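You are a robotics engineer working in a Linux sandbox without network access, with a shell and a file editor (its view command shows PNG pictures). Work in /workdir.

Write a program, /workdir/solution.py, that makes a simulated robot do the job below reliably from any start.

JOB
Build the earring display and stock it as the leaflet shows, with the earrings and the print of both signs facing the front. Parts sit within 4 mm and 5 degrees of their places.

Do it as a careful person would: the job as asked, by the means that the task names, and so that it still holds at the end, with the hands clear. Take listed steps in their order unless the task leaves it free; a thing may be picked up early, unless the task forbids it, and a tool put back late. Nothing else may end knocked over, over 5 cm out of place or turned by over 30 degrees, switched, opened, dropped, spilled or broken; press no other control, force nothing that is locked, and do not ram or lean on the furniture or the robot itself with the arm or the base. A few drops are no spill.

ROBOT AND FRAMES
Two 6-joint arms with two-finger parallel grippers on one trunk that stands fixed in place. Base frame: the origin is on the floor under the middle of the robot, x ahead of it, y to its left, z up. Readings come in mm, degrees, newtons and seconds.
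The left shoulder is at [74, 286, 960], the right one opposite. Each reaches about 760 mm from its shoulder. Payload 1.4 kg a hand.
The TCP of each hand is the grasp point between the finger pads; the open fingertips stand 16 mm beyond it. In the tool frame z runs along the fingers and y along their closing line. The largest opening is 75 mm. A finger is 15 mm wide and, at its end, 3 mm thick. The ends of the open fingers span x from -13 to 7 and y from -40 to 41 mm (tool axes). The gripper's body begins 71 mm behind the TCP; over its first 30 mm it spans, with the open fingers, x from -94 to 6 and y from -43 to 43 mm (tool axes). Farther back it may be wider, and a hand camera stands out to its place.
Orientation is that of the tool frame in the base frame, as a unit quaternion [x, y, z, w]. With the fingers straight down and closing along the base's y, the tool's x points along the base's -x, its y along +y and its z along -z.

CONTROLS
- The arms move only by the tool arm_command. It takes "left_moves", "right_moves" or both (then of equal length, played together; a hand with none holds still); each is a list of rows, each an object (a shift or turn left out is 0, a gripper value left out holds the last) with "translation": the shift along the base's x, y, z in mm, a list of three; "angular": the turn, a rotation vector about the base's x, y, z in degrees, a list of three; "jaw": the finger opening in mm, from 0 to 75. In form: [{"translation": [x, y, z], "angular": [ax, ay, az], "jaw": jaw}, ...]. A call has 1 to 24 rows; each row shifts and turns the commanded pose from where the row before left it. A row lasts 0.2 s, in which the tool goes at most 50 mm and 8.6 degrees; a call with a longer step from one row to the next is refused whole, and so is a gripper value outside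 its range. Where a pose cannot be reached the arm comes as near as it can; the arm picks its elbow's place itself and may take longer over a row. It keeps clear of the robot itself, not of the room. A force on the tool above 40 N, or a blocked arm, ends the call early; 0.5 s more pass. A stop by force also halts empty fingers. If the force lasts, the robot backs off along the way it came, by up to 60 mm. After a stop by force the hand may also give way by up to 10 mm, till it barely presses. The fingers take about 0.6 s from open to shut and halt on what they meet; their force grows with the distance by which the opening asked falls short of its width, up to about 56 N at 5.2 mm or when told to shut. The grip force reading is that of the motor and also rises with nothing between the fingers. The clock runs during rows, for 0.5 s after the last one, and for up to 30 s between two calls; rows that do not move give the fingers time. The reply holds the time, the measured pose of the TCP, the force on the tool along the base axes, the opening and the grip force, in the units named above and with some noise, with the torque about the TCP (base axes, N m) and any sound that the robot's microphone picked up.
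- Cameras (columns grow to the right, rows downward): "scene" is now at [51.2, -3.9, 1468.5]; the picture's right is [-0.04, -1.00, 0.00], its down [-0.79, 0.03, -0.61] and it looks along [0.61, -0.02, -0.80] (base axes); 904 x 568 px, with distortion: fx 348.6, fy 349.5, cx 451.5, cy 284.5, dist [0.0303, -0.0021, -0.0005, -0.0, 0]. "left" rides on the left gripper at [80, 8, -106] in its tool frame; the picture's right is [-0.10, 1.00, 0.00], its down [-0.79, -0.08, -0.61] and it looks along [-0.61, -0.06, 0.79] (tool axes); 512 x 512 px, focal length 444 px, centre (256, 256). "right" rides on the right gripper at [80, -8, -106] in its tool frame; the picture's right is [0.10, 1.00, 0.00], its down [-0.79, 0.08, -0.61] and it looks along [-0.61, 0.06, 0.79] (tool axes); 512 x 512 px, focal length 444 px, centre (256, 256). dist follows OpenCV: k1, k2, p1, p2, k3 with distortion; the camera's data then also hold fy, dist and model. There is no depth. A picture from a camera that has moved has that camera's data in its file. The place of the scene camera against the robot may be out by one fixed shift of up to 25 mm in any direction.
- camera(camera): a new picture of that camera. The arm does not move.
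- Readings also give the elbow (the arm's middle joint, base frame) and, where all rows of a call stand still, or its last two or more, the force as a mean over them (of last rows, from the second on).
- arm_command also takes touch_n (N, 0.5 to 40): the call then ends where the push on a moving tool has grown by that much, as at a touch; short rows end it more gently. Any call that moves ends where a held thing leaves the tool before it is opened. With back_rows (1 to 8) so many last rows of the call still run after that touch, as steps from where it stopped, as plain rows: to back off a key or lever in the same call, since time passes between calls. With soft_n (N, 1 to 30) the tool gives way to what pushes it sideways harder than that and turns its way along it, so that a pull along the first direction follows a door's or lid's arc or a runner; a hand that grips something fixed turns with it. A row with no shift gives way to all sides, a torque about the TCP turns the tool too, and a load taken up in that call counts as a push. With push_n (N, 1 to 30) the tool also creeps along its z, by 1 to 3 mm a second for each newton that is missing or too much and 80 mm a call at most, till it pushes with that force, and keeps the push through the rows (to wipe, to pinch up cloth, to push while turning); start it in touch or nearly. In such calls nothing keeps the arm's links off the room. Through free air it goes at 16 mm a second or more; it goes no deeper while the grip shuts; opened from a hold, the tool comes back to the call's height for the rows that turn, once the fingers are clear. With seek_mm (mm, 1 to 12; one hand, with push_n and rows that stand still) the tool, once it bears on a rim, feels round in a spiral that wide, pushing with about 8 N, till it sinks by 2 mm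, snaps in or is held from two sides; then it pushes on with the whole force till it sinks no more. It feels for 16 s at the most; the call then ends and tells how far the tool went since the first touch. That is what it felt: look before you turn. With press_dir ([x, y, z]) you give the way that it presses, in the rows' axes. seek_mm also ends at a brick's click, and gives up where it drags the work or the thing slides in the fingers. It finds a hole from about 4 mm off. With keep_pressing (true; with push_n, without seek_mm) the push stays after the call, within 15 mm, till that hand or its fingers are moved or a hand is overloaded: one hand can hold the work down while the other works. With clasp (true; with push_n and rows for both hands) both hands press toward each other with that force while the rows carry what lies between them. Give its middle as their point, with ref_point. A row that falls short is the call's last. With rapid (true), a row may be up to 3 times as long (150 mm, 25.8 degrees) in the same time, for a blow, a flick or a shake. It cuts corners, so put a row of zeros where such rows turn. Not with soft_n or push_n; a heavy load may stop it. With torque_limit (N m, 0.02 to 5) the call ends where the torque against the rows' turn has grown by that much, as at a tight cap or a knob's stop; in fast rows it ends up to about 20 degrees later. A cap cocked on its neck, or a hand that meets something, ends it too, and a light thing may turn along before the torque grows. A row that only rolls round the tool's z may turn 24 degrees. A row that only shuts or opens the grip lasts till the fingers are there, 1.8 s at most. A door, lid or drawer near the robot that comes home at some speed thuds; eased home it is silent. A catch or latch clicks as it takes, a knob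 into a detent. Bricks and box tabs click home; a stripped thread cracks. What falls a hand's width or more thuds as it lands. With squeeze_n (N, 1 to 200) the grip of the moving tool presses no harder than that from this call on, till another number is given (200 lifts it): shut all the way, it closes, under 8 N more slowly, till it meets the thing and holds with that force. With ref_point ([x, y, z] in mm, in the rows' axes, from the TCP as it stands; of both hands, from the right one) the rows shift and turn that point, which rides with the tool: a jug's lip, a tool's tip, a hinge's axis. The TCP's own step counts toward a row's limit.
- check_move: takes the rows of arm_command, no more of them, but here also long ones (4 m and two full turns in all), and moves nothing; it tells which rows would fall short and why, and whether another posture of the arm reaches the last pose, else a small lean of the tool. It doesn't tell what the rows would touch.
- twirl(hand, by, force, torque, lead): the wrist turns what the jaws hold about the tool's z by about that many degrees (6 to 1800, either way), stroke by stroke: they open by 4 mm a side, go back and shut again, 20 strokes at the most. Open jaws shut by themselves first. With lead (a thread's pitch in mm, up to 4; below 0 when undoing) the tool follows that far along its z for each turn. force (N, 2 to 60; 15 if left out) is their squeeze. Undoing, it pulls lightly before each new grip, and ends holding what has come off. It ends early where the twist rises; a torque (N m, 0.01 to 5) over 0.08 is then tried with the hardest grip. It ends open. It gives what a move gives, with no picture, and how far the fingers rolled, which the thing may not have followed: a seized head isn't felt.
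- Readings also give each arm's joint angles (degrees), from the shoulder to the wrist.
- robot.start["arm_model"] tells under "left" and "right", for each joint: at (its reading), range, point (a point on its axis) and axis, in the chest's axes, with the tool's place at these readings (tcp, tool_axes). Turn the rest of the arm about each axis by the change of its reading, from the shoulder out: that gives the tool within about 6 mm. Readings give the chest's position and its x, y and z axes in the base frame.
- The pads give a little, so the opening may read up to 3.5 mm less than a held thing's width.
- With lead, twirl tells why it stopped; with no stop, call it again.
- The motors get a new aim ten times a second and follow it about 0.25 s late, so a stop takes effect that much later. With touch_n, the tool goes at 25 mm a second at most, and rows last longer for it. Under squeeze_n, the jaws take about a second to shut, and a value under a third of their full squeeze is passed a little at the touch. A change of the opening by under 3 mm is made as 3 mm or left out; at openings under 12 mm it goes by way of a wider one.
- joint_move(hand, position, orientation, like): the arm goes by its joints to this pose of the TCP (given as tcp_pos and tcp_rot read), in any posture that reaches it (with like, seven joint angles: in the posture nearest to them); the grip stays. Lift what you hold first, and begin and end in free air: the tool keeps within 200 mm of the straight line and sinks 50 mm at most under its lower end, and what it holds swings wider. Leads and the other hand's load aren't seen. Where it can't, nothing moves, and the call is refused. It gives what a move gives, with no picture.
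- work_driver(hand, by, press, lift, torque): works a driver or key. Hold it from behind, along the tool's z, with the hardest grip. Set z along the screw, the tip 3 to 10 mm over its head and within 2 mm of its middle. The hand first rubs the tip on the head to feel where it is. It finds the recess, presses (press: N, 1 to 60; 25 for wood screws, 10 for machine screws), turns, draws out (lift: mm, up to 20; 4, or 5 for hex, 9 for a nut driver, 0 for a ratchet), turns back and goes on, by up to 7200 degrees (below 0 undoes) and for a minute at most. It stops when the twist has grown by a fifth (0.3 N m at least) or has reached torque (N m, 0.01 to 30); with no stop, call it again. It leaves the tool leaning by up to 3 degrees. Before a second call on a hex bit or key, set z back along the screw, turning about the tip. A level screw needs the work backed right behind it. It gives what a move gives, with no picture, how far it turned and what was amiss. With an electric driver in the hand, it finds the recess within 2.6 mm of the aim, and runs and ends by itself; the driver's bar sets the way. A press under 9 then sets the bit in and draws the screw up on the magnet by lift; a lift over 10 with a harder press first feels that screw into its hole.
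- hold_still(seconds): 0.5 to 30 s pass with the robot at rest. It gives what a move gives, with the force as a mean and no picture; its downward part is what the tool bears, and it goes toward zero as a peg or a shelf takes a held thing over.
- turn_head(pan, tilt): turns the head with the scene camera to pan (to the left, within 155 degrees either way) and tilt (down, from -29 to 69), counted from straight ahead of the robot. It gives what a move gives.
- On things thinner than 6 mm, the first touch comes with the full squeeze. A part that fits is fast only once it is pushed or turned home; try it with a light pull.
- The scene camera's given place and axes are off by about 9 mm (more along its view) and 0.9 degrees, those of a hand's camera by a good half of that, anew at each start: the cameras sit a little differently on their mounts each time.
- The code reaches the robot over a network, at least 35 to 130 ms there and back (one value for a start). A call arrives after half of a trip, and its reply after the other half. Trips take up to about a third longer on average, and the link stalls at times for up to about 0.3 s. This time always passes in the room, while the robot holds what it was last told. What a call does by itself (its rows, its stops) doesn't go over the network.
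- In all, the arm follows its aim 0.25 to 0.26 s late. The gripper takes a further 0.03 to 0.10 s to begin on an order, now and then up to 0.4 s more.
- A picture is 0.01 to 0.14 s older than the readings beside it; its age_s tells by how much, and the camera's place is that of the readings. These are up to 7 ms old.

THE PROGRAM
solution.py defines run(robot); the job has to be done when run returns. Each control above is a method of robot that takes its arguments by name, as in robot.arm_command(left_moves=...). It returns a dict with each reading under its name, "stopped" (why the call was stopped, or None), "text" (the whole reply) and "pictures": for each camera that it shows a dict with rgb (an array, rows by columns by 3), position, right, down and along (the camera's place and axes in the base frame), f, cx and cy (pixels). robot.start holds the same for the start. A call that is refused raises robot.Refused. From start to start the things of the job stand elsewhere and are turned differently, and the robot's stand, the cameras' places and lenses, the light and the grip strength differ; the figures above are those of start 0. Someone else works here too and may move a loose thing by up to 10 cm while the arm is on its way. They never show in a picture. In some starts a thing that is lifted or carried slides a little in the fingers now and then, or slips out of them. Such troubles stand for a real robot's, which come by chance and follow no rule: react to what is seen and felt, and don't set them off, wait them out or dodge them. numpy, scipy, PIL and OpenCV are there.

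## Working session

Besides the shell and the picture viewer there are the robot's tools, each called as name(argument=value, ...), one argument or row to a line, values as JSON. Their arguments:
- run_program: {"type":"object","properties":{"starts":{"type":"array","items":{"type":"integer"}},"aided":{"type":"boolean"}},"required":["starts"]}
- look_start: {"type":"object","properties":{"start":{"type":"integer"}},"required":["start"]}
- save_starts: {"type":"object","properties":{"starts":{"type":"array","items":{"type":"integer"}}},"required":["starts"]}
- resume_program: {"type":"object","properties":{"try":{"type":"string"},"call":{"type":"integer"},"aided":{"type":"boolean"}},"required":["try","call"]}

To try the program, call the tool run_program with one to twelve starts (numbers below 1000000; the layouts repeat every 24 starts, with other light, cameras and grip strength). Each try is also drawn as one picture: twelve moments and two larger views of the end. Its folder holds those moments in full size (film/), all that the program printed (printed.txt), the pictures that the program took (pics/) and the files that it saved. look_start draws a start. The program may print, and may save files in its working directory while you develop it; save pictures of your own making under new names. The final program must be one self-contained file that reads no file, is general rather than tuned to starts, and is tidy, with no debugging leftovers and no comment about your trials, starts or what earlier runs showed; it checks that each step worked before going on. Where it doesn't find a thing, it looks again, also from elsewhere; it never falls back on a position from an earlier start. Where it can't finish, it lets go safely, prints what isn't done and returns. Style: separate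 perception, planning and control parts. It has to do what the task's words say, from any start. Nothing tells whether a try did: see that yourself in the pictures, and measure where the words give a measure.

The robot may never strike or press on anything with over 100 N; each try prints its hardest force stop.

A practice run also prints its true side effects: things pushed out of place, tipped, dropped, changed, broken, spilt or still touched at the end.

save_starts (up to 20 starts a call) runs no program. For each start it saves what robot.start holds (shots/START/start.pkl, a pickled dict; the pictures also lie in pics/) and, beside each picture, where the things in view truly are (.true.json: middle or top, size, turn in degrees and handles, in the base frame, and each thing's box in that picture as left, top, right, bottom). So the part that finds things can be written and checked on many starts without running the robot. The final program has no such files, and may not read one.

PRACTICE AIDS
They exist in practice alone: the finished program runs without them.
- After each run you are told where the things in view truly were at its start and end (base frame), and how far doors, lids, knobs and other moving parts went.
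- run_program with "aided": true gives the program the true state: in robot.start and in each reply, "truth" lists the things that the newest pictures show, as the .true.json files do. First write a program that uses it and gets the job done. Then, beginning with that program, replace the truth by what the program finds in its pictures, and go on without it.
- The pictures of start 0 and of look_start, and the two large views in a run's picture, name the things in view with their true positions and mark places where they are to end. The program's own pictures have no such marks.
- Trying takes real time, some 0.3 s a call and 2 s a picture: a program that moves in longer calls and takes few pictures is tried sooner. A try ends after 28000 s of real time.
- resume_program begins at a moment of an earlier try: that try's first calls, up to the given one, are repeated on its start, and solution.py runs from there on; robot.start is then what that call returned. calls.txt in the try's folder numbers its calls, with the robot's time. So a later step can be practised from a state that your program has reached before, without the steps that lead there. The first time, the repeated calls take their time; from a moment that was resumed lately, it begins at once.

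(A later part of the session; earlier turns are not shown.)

```bash
cd /workdir/dev; ls; wc -l src/*; cat build.py; cat src/a_geometry.py src/b_models.py
```

```text
a2.py
build.py
cal1.pkl
cal2.pkl
cal3.pkl
dv.py
e1.py
e2.py
e3.py
e4.py
e5.py
e6.py
e7.py
e8.py
f0.py
f1.py
f2.py
fan.py
g0.py
geo0.py
geo1.py
jl.py
k1.py
k2.py
k3.py
kin0.py
lay.py
layouts.pkl
lib.py
m0.py
m1.py
m2.py
m3.py
m4.py
m5.py
m6.py
m7.py
mounts.pkl
p1.py
rec.py
rf.py
sheet.py
src
t0.py
t1.py
t2.py
v0.py
xlib.py
  101 src/a_geometry.py
  254 src/b_models.py
  152 src/c_belief.py
  239 src/d_vision.py
  185 src/f_planning.py
   93 src/f_seats.py
  167 src/g_control.py
  300 src/h_skills.py
 1491 total
import sys,glob,os,base64,zlib
d=os.path.dirname(os.path.abspath(__file__))
s='\n\n'.join(open(f).read() for f in sorted(glob.glob(d+'/src/*.py')))
open(d+'/lib.py','w').write(s+'\n\n'+open(d+'/dv.py').read())
def part(f): return 'RESUME=%r\n'%base64.b64encode(zlib.compress(open(f,'rb').read())) if f.endswith('.pkl') else open(d+'/'+f).read()
if len(sys.argv)>1: open(d+'/../solution.py','w').write('\n\n'.join([s]+[part(f) for f in sys.argv[1:] if f!='final']))
"""Builds the earring display and stocks it as the leaflet shows.

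Lengths are in mm and angles in degrees.  A pose is a 4 x 4 matrix; a small change of a pose
is six numbers (shift, rotation vector) in the pose's own axes.
"""
import itertools

import cv2
import numpy as np
from scipy.spatial.distance import cdist
from scipy.spatial.transform import Rotation

X, Y, Z = np.eye(3)
RAD = np.pi / 180
RANDOM = np.random.default_rng(0)


class Setback(Exception):
    """A step did not work out; it may be tried again."""


# ======================================================================================
# Geometry
# ======================================================================================

def pose(place=(0, 0, 0), axes=None):
    T = np.eye(4)
    T[:3, 3] = place
    if axes is not None:
        T[:3, :3] = axes
    return T


def shift(x=0, y=0, z=0):
    return pose((x, y, z))


def turn(axis, angle):
    return nudge(np.r_[0, 0, 0, np.multiply(axis, angle)])


def nudge(change):
    return pose(change[:3], Rotation.from_rotvec(change[3:], degrees=True).as_matrix())


def turn_about(point, axis, angle):
    return pose(point) @ turn(axis, angle) @ pose(-np.asarray(point))


def inverse(T):
    return np.linalg.inv(T)


def gap(A, B):
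    """The change that takes pose A to pose B."""
    D = inverse(A) @ B
    return np.r_[D[:3, 3], Rotation.from_matrix(D[:3, :3]).as_rotvec(degrees=True)]


def between(A, B, steps):
    """Poses on the straight way from A to B, without A itself."""
    return np.array([A @ nudge(gap(A, B) * k / steps) for k in range(1, steps + 1)])


def carry(T, points):
    """Points taken through a pose, or through each of many poses."""
    if T.ndim == 2:
        return points @ T[:3, :3].T + T[:3, 3]
    return points @ np.swapaxes(T[..., :3, :3], -1, -2) + T[..., None, :3, 3]


def transfer(T):
    """Turns a small change of some pose P into the same change, told in the pose P @ T."""
    M = np.zeros((6, 6))
    M[:3, :3] = M[3:, 3:] = T[:3, :3].T
    M[:3, 3:] = T[:3, :3].T @ np.cross(np.eye(3), T[:3, 3]).T * RAD
    return M


def flat(x, y, yaw, z=0):
    return shift(x, y, z) @ turn(Z, yaw)


def yaw_of(T):
    return np.degrees(np.arctan2(T[1, 0], T[0, 0]))


def wrap(angle, period=360):
    return (angle + period / 2) % period - period / 2


def length(vectors):
    return np.linalg.norm(vectors, axis=-1)


def corners(*spans):
    return np.array(list(itertools.product(*spans)), float)


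def dots(a, b, pitch):
    return np.linspace(a, b, int(np.ceil(length(np.subtract(b, a)) / pitch)) + 1)
# ======================================================================================
# Model of the robot
# ======================================================================================
# Joints: heading, shoulder, elbow, wrist pitch, wrist yaw, roll.

HANDS = ('left', 'right')
SIGN = {'left': 1, 'right': -1}
OTHER = {'left': 'right', 'right': 'left'}
ROOT = {hand: np.array([60., 300 * SIGN[hand], 960]) for hand in HANDS}
SHOULDER_OUT, UPPER_ARM, FOREARM, WRIST, ELBOW_SET = 20., 264., 252.24, 74., 13.76
HUB = np.array([-44., 0, -166.3])
JOINT_LOW = np.array([-110, -80, 24, -87, -87, -117.])
JOINT_HIGH = np.array([110, 115, 168, 87, 87, 117.])
MOUNT = {'left': nudge([79.6, 7.7, -106.2, -28.43, -31.34, 91.76]),
         'right': nudge([79.6, -7.7, -106.2, -30.57, -27.72, 81.08])}
FOCAL, PIXELS = 444.4, 512
TIP = 15.
WIDE_OPEN = 75.


def arm_links(hand, q):
    """Tool pose, and the shoulder, elbow, wrist and wrist motor, for one or many postures."""
    heading, shoulder, elbow, pitch, yaw, roll = np.moveaxis(np.radians(q), -1, 0)[..., None]
    out = np.cos(heading) * X + np.sin(heading) * Y
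    side = np.cos(heading) * Y - np.sin(heading) * X

    def lean(angle):
        return np.sin(angle) * out + np.cos(angle) * Z

    at_shoulder = ROOT[hand] + SHOULDER_OUT * out
    at_elbow = at_shoulder + UPPER_ARM * lean(shoulder)
    at_wrist = at_elbow + FOREARM * lean(shoulder + elbow - ELBOW_SET * RAD)
    link, inward = lean(shoulder + elbow + pitch), lean(shoulder + elbow + pitch + np.pi / 2)
    hub = at_wrist + WRIST * link
    z = np.cos(yaw) * link + np.sin(yaw) * side
    across = np.cos(yaw) * side - np.sin(yaw) * link
    x = np.cos(roll) * inward + np.sin(roll) * across
    y = np.cos(roll) * across - np.sin(roll) * inward
    T = np.zeros(x.shape[:-1] + (4, 4))
    T[..., :3, :] = np.stack([x, y, z, hub - HUB[0] * x - HUB[2] * z], -1)
    T[..., 3, 3] = 1
    return T, at_shoulder, at_elbow, at_wrist, hub - 68 * inward


def tool_pose(hand, q):
    return arm_links(hand, q)[0]


def joints_for(hand, T):
    """The posture for one or many tool poses; the elbow goes below its range if out of reach."""
    x, z = T[..., :3, 0], T[..., :3, 2]
    hub = T[..., :3, 3] + T[..., :3, :3] @ HUB - ROOT[hand]
    heading = np.arctan2(hub[..., 1], hub[..., 0])[..., None]
    out = np.cos(heading) * X + np.sin(heading) * Y
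    side = np.cos(heading) * Y - np.sin(heading) * X
    pitch = np.arctan2((z * out).sum(-1), z[..., 2]) % (2 * np.pi)
    yaw = np.arcsin(np.clip((z * side).sum(-1), -1, 1))
    r = (hub * out).sum(-1) - WRIST * np.sin(pitch) - SHOULDER_OUT
    h = hub[..., 2] - WRIST * np.cos(pitch)
    cosine = (r * r + h * h - UPPER_ARM ** 2 - FOREARM ** 2) / (2 * UPPER_ARM * FOREARM)
    bend = np.arccos(np.clip(cosine, -1, 1)) - np.maximum(cosine - 1, 0)
    shoulder = np.arctan2(r, h) - np.arctan2(FOREARM * np.sin(bend), UPPER_ARM + FOREARM * np.cos(bend))
    elbow = bend + ELBOW_SET * RAD
    inward = np.cos(pitch)[..., None] * out - np.sin(pitch)[..., None] * Z
    roll = np.arctan2((x * np.cross(z, inward)).sum(-1), (x * inward).sum(-1))
    return np.degrees(np.stack([heading[..., 0], shoulder, elbow, pitch - shoulder - elbow, yaw, roll], -1))


def joint_slack(q):
    return np.minimum(q - JOINT_LOW, JOINT_HIGH - q).min(-1)


def jacobian(hand, q):
    """Change of the tool pose for one degree of each joint."""
    T = tool_pose(hand, np.vstack([q, q + 1e-3 * np.eye(6)]))
    D = inverse(T[0]) @ T[1:]
    return np.vstack([D[:, :3, 3].T, np.array([D[:, 2, 1], D[:, 0, 2], D[:, 1, 0]]) / RAD]) * 1e3


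def leverage(hand, q, point):
    """The joint torques, in N mm, for a force at a point and a torque."""
    T, J = tool_pose(hand, q), jacobian(hand, q)
    turning = (T[:3, :3] @ J[3:]).T
    return np.c_[(T[:3, :3] @ J[:3]).T / RAD + np.cross(turning, point - T[:3, 3]), turning]


def sag(hand, q):
    """How far the links give under their own weight, which the motors do not read."""
    T, _, elbow, wrist, _ = arm_links(hand, q)
    out = np.stack([np.cos(q[..., 0] * RAD), np.sin(q[..., 0] * RAD)], -1)
    palm = T[..., :3, 3] + T[..., :3, :3] @ [-28, 0, -119]
    r = [((p - ROOT[hand])[..., :2] * out).sum(-1) for p in (elbow, wrist, palm)]
    give = np.zeros(q.shape)
    give[..., 1] = 6e-4 * (1.2 * r[0] + .9 * r[1] + r[2])
    give[..., 3] = 4e-3 * (r[2] - r[1])
    return give


# A finger in tool axes, y counted outward from its pad: rows of (z, x from, x to, thickness).
FINGER = np.array([[15, -5.5, 6.5, 2.7], [-13, -31, 6.5, 7.5], [-52, -91, 6.5, 24], [-68, -93, 7, 28]])
PALM = corners((-84, 3), (-43, 43), (-90, -55))


def finger_points():
    points = []
    for a, b in zip(FINGER, FINGER[1:]):
        for z, x0, x1, thick in dots(a, b, 6 if a[0] > 0 else 13)[int(a[0] < 0):]:
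            points += [(x0, 0, z), (x1, 0, z), *dots((x0, thick, z), (x1, thick, z), 11)]
    return np.array(points)


FINGER_POINTS = finger_points()
HAND_BALLS = np.array([*[(x, y, -78, 14) for x in (-73, -54, -35, -15) for y in (-32, -11, 11, 32)],
                       *[(-44, 0, z, 31) for z in range(-105, -200, -18)], (-83, 0, -100, 19),
                       *[(x, 0, -128, 9) for x in range(-5, 80, 12)], (88, 0, -117, 25)], float)


def finger_pair(points, opening):
    outward = points + (0, opening / 2, 0)
    return [outward, outward * (1, -1, 1)]


def arm_balls(hand, q):
    """Centres and radii of balls that cover the links behind the hand."""
    _, shoulder, elbow, wrist, motor = arm_links(hand, q)
    centres = [motor, *np.linspace(wrist, elbow, 7), *np.linspace(elbow, shoulder, 5)[1:]]
    return np.stack(centres, -2), np.array([46, 45, 36, 36, 38, 40, 44, 52, 44, 44, 46, 55.])


def arm_cloud(hand, q, opening):
    """Centres and radii of balls that stand for the whole arm."""
    fingers = np.vstack(finger_pair(FINGER_POINTS, opening))
    links, radii = arm_balls(hand, q)
    on_tool = carry(tool_pose(hand, q), np.vstack([fingers, HAND_BALLS[:, :3]]))
    return np.concatenate([on_tool, links], -2), np.r_[np.zeros(len(fingers)), HAND_BALLS[:, 3], radii]


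def hand_hulls(opening):
    """Convex pieces, in tool axes, of the fingers and the palm."""
    rings = [corners((x0, x1), (0, thick), (z,)) for z, x0, x1, thick in FINGER]
    return [PALM] + [hull for a, b in zip(rings, rings[1:]) for hull in finger_pair(np.vstack([a, b]), opening)]


# ======================================================================================
# Models of the parts
# ======================================================================================
# A part's origin is the middle of its underside; x runs to the viewer's right, y to the back.

class Shape:
    """Boxes for clearance and occlusion, and dots along the edges that a camera can see."""

    def __init__(self, boxes, edges):
        self.low, self.high = np.array(boxes, float).transpose(1, 0, 2)
        self.bounds = np.array([self.low.min(0), self.high.max(0)])
        self.middle, self.size = self.bounds.mean(0), self.bounds[1] - self.bounds[0]
        rows = []
        for number, (a, b, face, other_face, rim) in enumerate(edges):
            if other_face[2] > face[2]:
                face, other_face = other_face, face
            count = max(1, round(length(b - a) / (3 if length(b - a) < 80 else 4.5) - .5))
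            rows += [np.r_[point, (b - a) / length(b - a), face, other_face, rim, number]
                     for point in np.linspace(a, b, count + 2)[1:-1]]
        rows = np.reshape(rows, (-1, 14))
        self.points, self.tangent, self.face, self.other_face = np.split(rows[:, :12], 4, axis=1)
        self.rim, self.edge = rows[:, 12] > 0, rows[:, 13].astype(int)

    def hides(self, eye, points):
        ray = (points - eye)[:, None] + 1e-9
        a, b = (self.low - eye) / ray, (self.high - eye) / ray
        enter, leave = np.minimum(a, b).max(2), np.maximum(a, b).min(2)
        return ((enter < leave) & (enter < 1) & (leave > 0)).any(1)

    def distance(self, points):
        beyond = np.maximum(self.low - points[:, None], points[:, None] - self.high)
        return (length(np.maximum(beyond, 0)) + np.minimum(beyond.max(2), 0)).min(1)


def box_edges(low, high):
    edges, span, axes = [], np.array([low, high], float), np.eye(3)
    for k, a, b in itertools.product(range(3), (0, 1), (0, 1)):
        i, j = (k + 1) % 3, (k + 2) % 3
        ends = span.copy()
        ends[:, i], ends[:, j] = span[a, i], span[b, j]
        edges.append((*ends, axes[i] * (2 * a - 1), axes[j] * (2 * b - 1), False))
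    return edges


def rim_edges(middle, width, depth, up=Z):
    edges = []
    for (normal, along, a, b), way in itertools.product(((X, Y, width, depth), (Y, X, depth, width)), (-1, 1)):
        centre = middle + way * normal * a / 2
        edges.append((centre - along * b / 2, centre + along * b / 2, up, -way * normal, True))
    return edges


def block(width, depth, height, slots=()):
    box = (-width / 2, -depth / 2, 0), (width / 2, depth / 2, height)
    rims = [edge for x, y, w, d in slots for edge in rim_edges(np.array([x, y, height]), w, d)]
    return Shape([box], box_edges(*box) + rims)


SIDE_X, SIDE_Y, PRICE_Y, CARD_X = 85., 17., -80., 37.
STEP_FRONT = (-72, -29.4, 13.1, 53.1)
STEP_TOP = (31.8, 73.8, 115.8)
TENON_Y, TENON_LENGTH, TENON_HEIGHT = (-52, -9.6, 32.8), 14.8, 12.
NOTCH_Y, NOTCH_WIDTH, NOTCH_FLOOR, POST_TOP = 63.3, 6.5, 199.5, 215.


def stepped_side():
    outline, boxes = [(-72, 0)], []
    for front, back, top, middle in zip(STEP_FRONT, STEP_FRONT[1:], STEP_TOP, TENON_Y):
        a, b, tip = middle - TENON_LENGTH / 2, middle + TENON_LENGTH / 2, top + TENON_HEIGHT
        outline += [(front, top), (a, top), (a, tip), (b, tip), (b, top), (back, top)]
        boxes += [((-3, front, 0), (3, 72, top)), ((-3, a, top), (3, b, tip))]
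    front, a, b = STEP_FRONT[3], NOTCH_Y - NOTCH_WIDTH / 2, NOTCH_Y + NOTCH_WIDTH / 2
    outline += [(front, POST_TOP), (a, POST_TOP), (a, NOTCH_FLOOR), (b, NOTCH_FLOOR), (b, POST_TOP),
                (72, POST_TOP), (72, 0)]
    boxes += [((-3, front, 0), (3, 72, NOTCH_FLOOR)), ((-3, front, 0), (3, a, POST_TOP)),
              ((-3, b, 0), (3, 72, POST_TOP))]
    points = np.c_[np.zeros(len(outline)), outline]
    ways = np.roll(points, -1, 0) - points
    normals = np.cross(X, ways / length(ways)[:, None])
    edges = []
    for k, point in enumerate(points):
        edges += [(point + 3 * face, point + ways[k] + 3 * face, normals[k], face, False) for face in (X, -X)]
        if np.cross(ways[k - 1], ways[k])[0] < 0:
            edges.append((point - 3 * X, point + 3 * X, normals[k - 1], normals[k], False))
    return Shape(boxes, edges)


SHAPES = {
    'base': block(230, 200, 20, [(-SIDE_X, SIDE_Y, 7, 146), (SIDE_X, SIDE_Y, 7, 146), (0, PRICE_Y, 52, 3)]),
    'side': stepped_side(),
    'shelf': block(200, 36, 12, [slot for way in (-1, 1)
                                 for slot in ((way * SIDE_X, 0, 7, 17), (way * CARD_X, 0, 57, 3))]),
    'card': block(55, 2, 60),
    'price': block(50, 2, 42),
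    'header': block(220, 5, 44),
    'side rest': block(130, 165, 14),
    'card rest': block(260, 250, 18),
}

# How the parts come: name, rest, and place in that rest.
SUPPLY = [('side 1', 'side rest', shift(-40, 0, 4)), ('side 2', 'side rest', shift(40, 0, 4)),
          *[(f'card {3 * row + column + 1}', 'card rest', shift(87 * (column - 1), 70 * row - 105.5, 4))
            for row in range(2) for column in range(3)],
          ('price', 'card rest', shift(0, 35, 4)), ('header', 'card rest', shift(0, 105.5, 4))]
# The leaflet's cards, left and right, from the bottom shelf up.
STOCK = (('pink', 'teal'), ('white', 'pink'), ('teal', 'white'))
SLOT_DEPTH = {'side': 12., 'price': 12., 'card': 9.}


def kind_of(name):
    return name.rstrip(' 0123456789')
```

```bash
cd /workdir/dev; cat src/c_belief.py src/d_vision.py
```

```text
# ======================================================================================
# Perception: what is believed about the robot and the things
# ======================================================================================

JOINT_OFFSET_SPREAD = np.array([.9, .9, 1.4, 2.2, 1.8, 2.3])
TOOL_SPREAD = np.array([1.3, 1.3, 1.3, .25, .25, .25])
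MOUNT_SPREAD = np.array([4, 4, 4, .3, .3, .3])
BACKLASH = np.array([.1, 0, 0, 0, .05, .05])
PLAY = np.array([.13, .07, .07, .15, .15, .2])
FLEX = np.array([.06, .06, .08, .5, .5, .5]) / 1000
FORCE_SPREAD = np.array([1.2, 1.2, 2.5])
BENCH_HEIGHT, BENCH_SPREAD = 740., 6.


def lying(place, yaw):
    """Spread of a thing that lies flat on the table."""
    return np.array([place, place, .03, .01, .01, yaw])


class Belief:
    """A tree of poses with one joint Gaussian error (an extended Kalman filter).

    The six numbers of '<hand> arm' are the offsets of its joint readings.  '<hand>' is the
    tool, whose own small error fades as the arm moves, and '<hand> camera' rides on it.
    """

    def __init__(self):
        self.parent, self.local, self.rows = {}, {}, {}
        self.cov = np.zeros((0, 0))
        self.read, self.offset, self.lost_motion, self.opening = {}, {}, {}, {}
        self.put('table', None, shift(z=BENCH_HEIGHT), [0, 0, BENCH_SPREAD, 0, 0, 0])
        for hand in HANDS:
            self.offset[hand], self.lost_motion[hand] = np.zeros(6), np.zeros(6)
            self.put(f'{hand} arm', None, np.eye(4), JOINT_OFFSET_SPREAD)
            self.put(hand, f'{hand} arm', np.eye(4), TOOL_SPREAD)
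            self.put(f'{hand} camera', hand, MOUNT[hand], MOUNT_SPREAD)

    def copy(self):
        twin = object.__new__(Belief)
        twin.__dict__ = {key: value.copy() for key, value in self.__dict__.items()}
        return twin

    def adopt(self, other):
        self.__dict__ = other.__dict__

    def things(self):
        return [name for name in self.parent if kind_of(name) in SHAPES]

    def riders(self, name):
        """Everything that stands in, or is held by, the named thing or hand."""
        direct = [other for other in self.things() if self.parent[other] == name]
        return direct + [rider for other in direct for rider in self.riders(other)]

    def true_joints(self, hand):
        q = self.read[hand]
        return q + self.offset[hand] + sag(hand, q) + self.lost_motion[hand]

    def as_read(self, hand, q):
        return q - self.offset[hand] - sag(hand, q)

    def world(self, name):
        if name.endswith(' arm'):
            return tool_pose(name[:-4], self.true_joints(name[:-4]))
        parent = self.parent[name]
        return self.world(parent) @ self.local[name] if parent else self.local[name]

    def relative(self, name, frame):
        return inverse(self.world(frame)) @ self.world(name)

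    def sensitivity(self, name, frame=None):
        """How the pose, absolute or against a frame, changes with the whole state."""
        if frame:
            return self.sensitivity(name) - transfer(self.relative(name, frame)) @ self.sensitivity(frame)
        parent = self.parent[name]
        J = transfer(self.local[name]) @ self.sensitivity(parent) if parent else np.zeros((6, len(self.cov)))
        J[:, self.rows[name]] = jacobian(name[:-4], self.true_joints(name[:-4])) if name.endswith(' arm') \
            else np.eye(6)
        return J

    def spread(self, name, frame=None):
        J = self.sensitivity(name, frame)
        return np.sqrt(np.einsum('ij,jk,ik->i', J, self.cov, J).clip(0))

    def put(self, name, parent, local, spread):
        """Sets a pose afresh, forgetting what was known of it."""
        if name not in self.rows:
            self.rows[name] = slice(len(self.cov), len(self.cov) + 6)
            self.cov = np.pad(self.cov, (0, 6))
        self.parent[name], self.local[name] = parent, local
        self.cov[self.rows[name]] = self.cov[:, self.rows[name]] = 0
        self.loosen(name, spread)

    def loosen(self, name, spread, about=(0, 0, 0)):
        """Allows for a thing having shifted, and turned about a point of its own."""
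        root = transfer(inverse(pose(about))) * spread
        self.cov[self.rows[name], self.rows[name]] += root @ root.T

    def loosen_together(self, changes):
        """Allows for several things having made these changes in step."""
        change = np.zeros(len(self.cov))
        for name, own in changes.items():
            change[self.rows[name]] = own
        self.cov += np.outer(change, change)

    def strain(self, hand, point):
        """Allows for the arm having bent under a change of the force at a point."""
        bending = FLEX[:, None] * leverage(hand, self.true_joints(hand), point)[:, :3] * FORCE_SPREAD
        self.loosen_joints(hand, np.c_[bending, np.diag(PLAY)])
        self.loosen(hand, .3 * TOOL_SPREAD)

    def loosen_joints(self, hand, changes):
        root = jacobian(hand, self.true_joints(hand)) @ changes
        self.cov[self.rows[hand], self.rows[hand]] += root @ root.T

    def hand_over(self, name, parent):
        """Hangs a thing on another parent without moving it."""
        F = np.eye(len(self.cov))
        F[self.rows[name]] = self.sensitivity(name, parent)
        self.local[name], self.parent[name] = self.relative(name, parent), parent
        self.cov = F @ self.cov @ F.T

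    def set_joints(self, hand, q):
        step = q - self.read.get(hand, q)
        self.read[hand] = q
        self.lost_motion[hand] = np.clip(self.lost_motion[hand] - step, -BACKLASH, BACKLASH)
        moved = max(0, length(step) - .1)
        keep = np.exp(-moved / 40 - .03 * min(moved, 1))
        self.local[hand] = nudge(keep * gap(np.eye(4), self.local[hand]))
        self.cov[self.rows[hand]] *= keep
        self.cov[:, self.rows[hand]] *= keep
        self.loosen(hand, TOOL_SPREAD * np.sqrt(1 - keep ** 2))
        self.loosen_joints(hand, np.diag(keep * np.minimum(np.abs(step), PLAY)))

    def changed(self, change):
        twin = self.copy()
        for name, rows in self.rows.items():
            if name.endswith(' arm'):
                twin.offset[name[:-4]] = self.offset[name[:-4]] + change[rows]
            elif np.abs(change[rows]).max() > 1e-6:
                twin.local[name] = self.local[name] @ nudge(change[rows])
        return twin

    def cov_root(self):
        values, vectors = np.linalg.eigh(self.cov)
        return (vectors * np.sqrt(values.clip(0)))[:, values > 1e-7]

    def impose(self, name, frame, local, spread):
        """Takes in that a thing has this pose against a frame, within the spread."""
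        J = self.sensitivity(name, frame)
        gain = self.cov @ J.T @ inverse(J @ self.cov @ J.T + np.diag(np.square(spread)))
        self.adopt(self.changed(gain @ gap(self.relative(name, frame), local)))
        self.cov = self.cov - gain @ J @ self.cov
# ======================================================================================
# Perception: fitting the models' edges to a picture
# ======================================================================================

class View:
    """What a camera takes in from where it is believed to be; the picture may be still to come."""

    def __init__(self, belief, camera, rgb=None, focal=FOCAL, centre=(255.5, 255.5), size=(PIXELS, PIXELS)):
        self.camera, self.frame = camera, f'{camera} camera'
        self.focal, self.centre, self.size = focal, np.array(centre), np.array(size)
        self.image = None if rgb is None else cv2.GaussianBlur(rgb.astype(np.float32), (0, 0), .6)
        self.mask = self.robot_mask(belief)

    def project(self, points):
        return points[..., :2] / np.maximum(points[..., 2:], 4) * self.focal + self.centre

    def robot_mask(self, belief):
        """Where the robot's own arms are in the way."""
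        mask = np.zeros(self.size[::-1], np.uint8)
        for hand in HANDS:
            to_camera = belief.relative(hand, self.frame)
            doubt = belief.spread(hand, self.frame)[:3].max()
            for hull in hand_hulls(belief.opening[hand]):
                points = carry(to_camera, hull)
                if points[:, 2].min() > 0 or hand == self.camera:
                    outline = cv2.convexHull(self.project(points).astype(np.int32))
                    margin = 4 + min(25, 1.5 * doubt * self.focal / max(points[:, 2].mean(), 60))
                    cv2.fillConvexPoly(mask, outline, 1)
                    cv2.polylines(mask, [outline], True, 1, int(2 * margin))
            if hand != self.camera:
                links, radii = arm_balls(hand, belief.true_joints(hand))
                centres = np.vstack([carry(to_camera, HAND_BALLS[:, :3]), carry(inverse(belief.world(self.frame)), links)])
                for centre, radius in zip(centres, np.r_[HAND_BALLS[:, 3], radii] + min(doubt, 15)):
                    if centre[2] > radius:
                        cv2.circle(mask, self.project(centre).astype(int), int(radius * self.focal / centre[2]), 1, -1)
        return mask > 0

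    def shows(self, points):
        pixels = self.project(points)
        inside = (points[:, 2] > 20) & (pixels > 4).all(1) & (pixels < self.size - 5).all(1)
        inside[inside] = ~self.mask[tuple(pixels[inside, ::-1].astype(int).T)]
        return inside


class Dots:
    """Dots on model edges as some views should show them, and how each moves across its edge with the state."""

    def __init__(self, pieces):
        """A piece: view, owner, pose in the camera, its sensitivity, points, tangents, ways to the bright side, edges."""
        columns = []
        for number, (view, owner, T, sensitivity, points, tangents, bright, edges) in enumerate(pieces):
            seen = carry(T, points)
            pixels = view.project(seen)
            along = view.project(carry(T, points + .1 * tangents)) - pixels
            normal = along[:, ::-1] * (-1, 1) / length(along)[:, None]
            polarity = np.sign(((view.project(carry(T, points + .1 * bright)) - pixels) * normal).sum(1))
            scale = view.focal / seen[:, 2:]
            by_shift = np.c_[normal, -(normal * seen[:, :2]).sum(1) / seen[:, 2]] * scale @ T[:3, :3]
            by_state = np.c_[by_shift, np.cross(points, by_shift) * RAD] @ sensitivity
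            columns.append((np.full(len(points), view.camera), np.full(len(points), owner), pixels, normal, polarity,
                            by_state, scale[:, 0], edges + 1000 * number))
        self.views = list(dict.fromkeys(piece[0] for piece in pieces))
        self.camera, self.owner, self.pixels, self.normal, self.polarity, self.by_state, scale, edges = \
            (np.concatenate(column) for column in zip(*columns))
        _, self.edge, counts = np.unique(edges, return_inverse=True, return_counts=True)
        self.fellows = counts[self.edge]
        self.vote = np.minimum(1, np.sqrt(4 / self.fellows))
        self.weight = 1 / (.35 ** 2 + (.1 * scale) ** 2) / np.maximum(1, self.fellows / 3)

    def peaks(self, reach):
        shown = [(view, self.camera == view.camera) for view in self.views]
        found = [edge_peaks(view.image, self.pixels[own], self.normal[own], self.polarity[own], reach)
                 for view, own in shown if own.any()]
        return [np.concatenate(column) for column in zip(*found)]


def dots_of_things(belief, views, names):
    pieces = []
    for view in views:
        to_things = {name: belief.relative(view.frame, name) for name in belief.things()}
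        for name in names:
            shape, T = SHAPES[kind_of(name)], inverse(to_things[name])
            to_eye = to_things[name][:3, 3] - shape.points
            to_eye /= length(to_eye)[:, None]
            facing, other_facing = (to_eye * shape.face).sum(1), (to_eye * shape.other_face).sum(1)
            crease = (facing > 0) & (other_facing > 0)
            on_top = shape.face[:, 2] > .5
            chosen = np.flatnonzero((np.maximum(facing, other_facing) > .03) & (on_top | ~crease)
                                    & (np.abs((to_eye * shape.tangent).sum(1)) < .97)
                                    & view.shows(carry(T, shape.points)))
            for other, to_other in to_things.items():
                lifted = shape.points[chosen] + .2 * (shape.face[chosen] + shape.other_face[chosen])
                hidden = SHAPES[kind_of(other)].hides(to_other[:3, 3], carry(to_other @ T, lifted))
                chosen = chosen[~hidden]
            shaded = (facing > 0) & on_top & (crease | shape.rim)
            pieces.append((view, name, T, belief.sensitivity(name, view.frame), shape.points[chosen],
                           shape.tangent[chosen], -(shape.other_face * shaded[:, None])[chosen], shape.edge[chosen]))
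    return Dots(pieces)


FINGER_OUTLINE = np.array([[6.8, 25.2, -55.4], [6.6, 7.5, -12.6], [6.5, 2.65, 15], [5.6, .2, 15],
                           [-5.4, -.2, 13.7], [-32.4, .9, -16]])


def dots_of_fingers(belief, view):
    """The outline of the camera's own dark fingers against the table."""
    hand, pieces = view.camera, []
    edges = np.repeat(np.arange(5), (14, 10, 2, 3, 14))
    along = np.concatenate([np.linspace(0, 1, count + 2)[1:-1] for count in np.bincount(edges)])
    T = belief.relative(hand, view.frame)
    for outline, way in zip(finger_pair(FINGER_OUTLINE, belief.opening[hand]), (1, -1)):
        tangents = np.diff(outline, axis=0)[edges]
        points = outline[edges] + along[:, None] * tangents
        tangents /= length(tangents)[:, None]
        outward = way * np.cross(points - inverse(T)[:3, 3], tangents)
        chosen = (np.abs(view.project(carry(T, points)) - view.centre) < view.size / 2 - 5).all(1)
        pieces.append((view, hand, T, belief.sensitivity(hand, view.frame), points[chosen], tangents[chosen],
                       (outward / length(outward)[:, None])[chosen], edges[chosen]))
    return Dots(pieces)


def edge_peaks(image, pixels, normal, polarity, reach):
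    """The strongest picture edges along each dot's normal: offsets in pixels and strengths from 0 to 1."""
    steps = np.arange(-reach - 1, reach + 1.01, .5)
    line = pixels[:, None] + normal[:, None] * steps[:, None]
    aside = (normal[:, ::-1] * (-1, 1))[:, None]
    profile = np.mean([cv2.remap(image, (line + k * aside).astype(np.float32), None, cv2.INTER_LINEAR,
                                 borderMode=cv2.BORDER_REPLICATE) for k in (-2, -.7, .7, 2)], axis=0)
    rise, colour = profile[:, 2:] - profile[:, :-2], profile[:, 1:-1]
    light, light_rise = colour.mean(2), rise.mean(2)
    hue_rise = rise - colour * (light_rise / (light + 1))[..., None]
    slope = np.sqrt(light_rise ** 2 + 2 * (hue_rise ** 2).sum(2))
    before, here, after = slope[:, :-2], slope[:, 1:-1], slope[:, 2:]
    peak = (here >= after) & (here > before) & (light_rise[:, 1:-1] * polarity[:, None] >= 0)
    clearness = (here / (light[:, 1:-1] + 40)) ** 2
    strength = peak * clearness / (clearness + .045 ** 2)
    offset = steps[2:-2] + peak * .25 * (after - before) / np.maximum(2 * here - after - before, 1e-6)
    # The camera's tone curve draws an edge toward its dark side.
    contrast = np.pad((light[:, 4:] - light[:, :-4]) / (light[:, 4:] + light[:, :-4] + 20), ((0, 0), (1, 1)), 'edge')
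    offset += .31 * contrast + .12 * np.tanh(10 * contrast)
    best = np.argsort(-strength, axis=1)[:, :3 + reach // 8]
    return np.take_along_axis(offset, best, 1), np.take_along_axis(strength, best, 1)


def search_change(moves, spots, offset, strength, beam=120):
    """The change of state that puts most dots on picture edges.

    A beam search: one dot after another is paired with each picture edge near it, or with none.
    Each pairing narrows the guess, and guesses are ranked by how well all dots could still fit.
    """
    some = np.argsort(RANDOM.exponential(size=len(moves)) / spots.vote)[:220]
    moves, offset, strength = moves[some], offset[some].astype(np.float32), strength[some].astype(np.float32)
    _, sizes, ways = np.linalg.svd(moves, full_matrices=False)
    ways = ways[:np.clip((sizes > .15 * np.sqrt(len(moves))).sum(), 1, 16)]
    moves = (moves @ ways.T).astype(np.float32)
    pairs = (moves[:, :, None] * moves[:, None]).reshape(len(moves), -1)
    mean, cov = np.zeros((1, len(ways)), np.float32), np.eye(len(ways), dtype=np.float32)[None]
    # A dot is a good one to pair if its neighbours on the same edge see picture edges at the same offsets.
    alike = np.exp(-.5 * (offset[:, None, :, None] - offset[None, :, None]) ** 2 / 2) * strength[None, :, None]
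    fellows = spots.edge[some][:, None] == spots.edge[some]
    backing = strength * (alike.max(3) * fellows[..., None]).sum(1) / (1 + fellows.sum(1))[:, None]
    fresh = np.ones(len(moves))
    for _ in range(2 * len(ways) + 4):
        variance = cov.reshape(len(cov), -1) @ pairs.T
        appeal = np.sqrt(variance[:20].mean(0)) * backing.max(1) * fresh
        k = appeal.argmax()
        if variance[:20, k].mean() < .5:
            break
        fresh[fellows[k]] *= .5
        fresh[k] = 0
        spread = variance[:, k] + .5
        gain = cov @ moves[k] / spread[:, None]
        miss = offset[k] - (mean @ moves[k])[:, None]
        guess, peak = np.nonzero((miss ** 2 < 12 * spread[:, None]) & (strength[k] > .15) & (spread[:, None] > 1.2))
        narrowed = cov - gain[:, :, None] * gain[:, None] * spread[:, None, None]
        mean = np.concatenate([mean, mean[guess] + gain[guess] * miss[guess, peak][:, None]])
        cov = np.concatenate([cov, narrowed[guess]])
        variance = (cov.reshape(len(cov), -1) @ pairs.T).clip(0)[..., None] + 1
        fit = strength * np.exp(-.5 * (offset - (mean @ moves.T)[..., None]) ** 2 / variance) / variance ** .25
        merit = fit.max(2).mean(1) - .002 * (mean ** 2).sum(1)
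        best = np.argsort(-merit)[:beam]
        mean, cov = mean[best], cov[best]
    return mean[0] @ ways


class Fit:
    """The belief corrected by pictures, and for each thing how many of its dots lie on picture edges."""

    def __init__(self, belief, dots_in):
        self.belief, self.found, self.expected, self.surprise = belief, {}, {}, 0
        root = belief.cov_root()
        state, trial = np.zeros(root.shape[1]), belief
        for narrowing in (1, .15, 0):
            spots = dots_in(trial)
            if len(spots.owner) < 6:
                return
            moves = spots.by_state @ root
            doubt = narrowing * np.percentile(length(moves), 80)
            offset, strength = spots.peaks(int(np.clip(3 + 3 * doubt, 4, 120)))
            step = narrowing * search_change(narrowing * moves, spots, offset, strength) if doubt > .8 else 0 * state
            for blur in (1.5, 1, .7, .7):
                miss = offset - (moves @ step)[:, None]
                trust = strength * np.exp(-.5 * (miss / blur) ** 2)
                miss, trust = miss[np.arange(len(miss)), trust.argmax(1)], trust.max(1)
                # An edge that shows only here and there is more likely chance.
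                weight = spots.weight * trust * np.minimum(1, 2 * np.bincount(spots.edge, trust)[spots.edge] / spots.fellows)
                information = moves.T * weight @ moves + np.eye(len(state))
                step = step + np.linalg.solve(information, moves.T @ (weight * miss) - state - step)
            state = state + step
            trial = belief.changed(root @ state)
        trial.cov = root @ np.linalg.solve(information, root.T)
        self.belief, self.spots, self.trust, self.surprise = trial, spots, trust, length(state)
        for name in set(spots.owner):
            votes = spots.vote * (spots.owner == name)
            self.found[name], self.expected[name] = votes @ trust, votes.sum()

    def share(self, name=None):
        """The part of the expected dots that was found, of one thing or of all."""
        names = [name] if name else self.found
        return sum(self.found.get(n, 0) for n in names) / (2 + sum(self.expected.get(n, 0) for n in names))

    def merit(self):
        shares = [self.share(name) for name in self.found if self.expected[name] > 12]
        return (2 * self.share() + min(shares, default=self.share())) / 3


def best_fit(belief, views, names, loose=()):
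    """Fits the named things; if they match poorly, the loose poses are given more and more freedom."""
    best = None
    for freedom in (0, 1, 2.5, 0, 2.5):
        trial = belief.copy()
        for name in loose:
            trial.loosen(name, freedom * (lying(1.5, .6) if belief.parent[name] == 'table' else TOOL_SPREAD))
        fit = Fit(trial, lambda guess: dots_of_things(guess, views, names))
        if best is None or fit.merit() > best.merit() + .03:
            best = fit
        if best.merit() > .64:
            break
    return best
```

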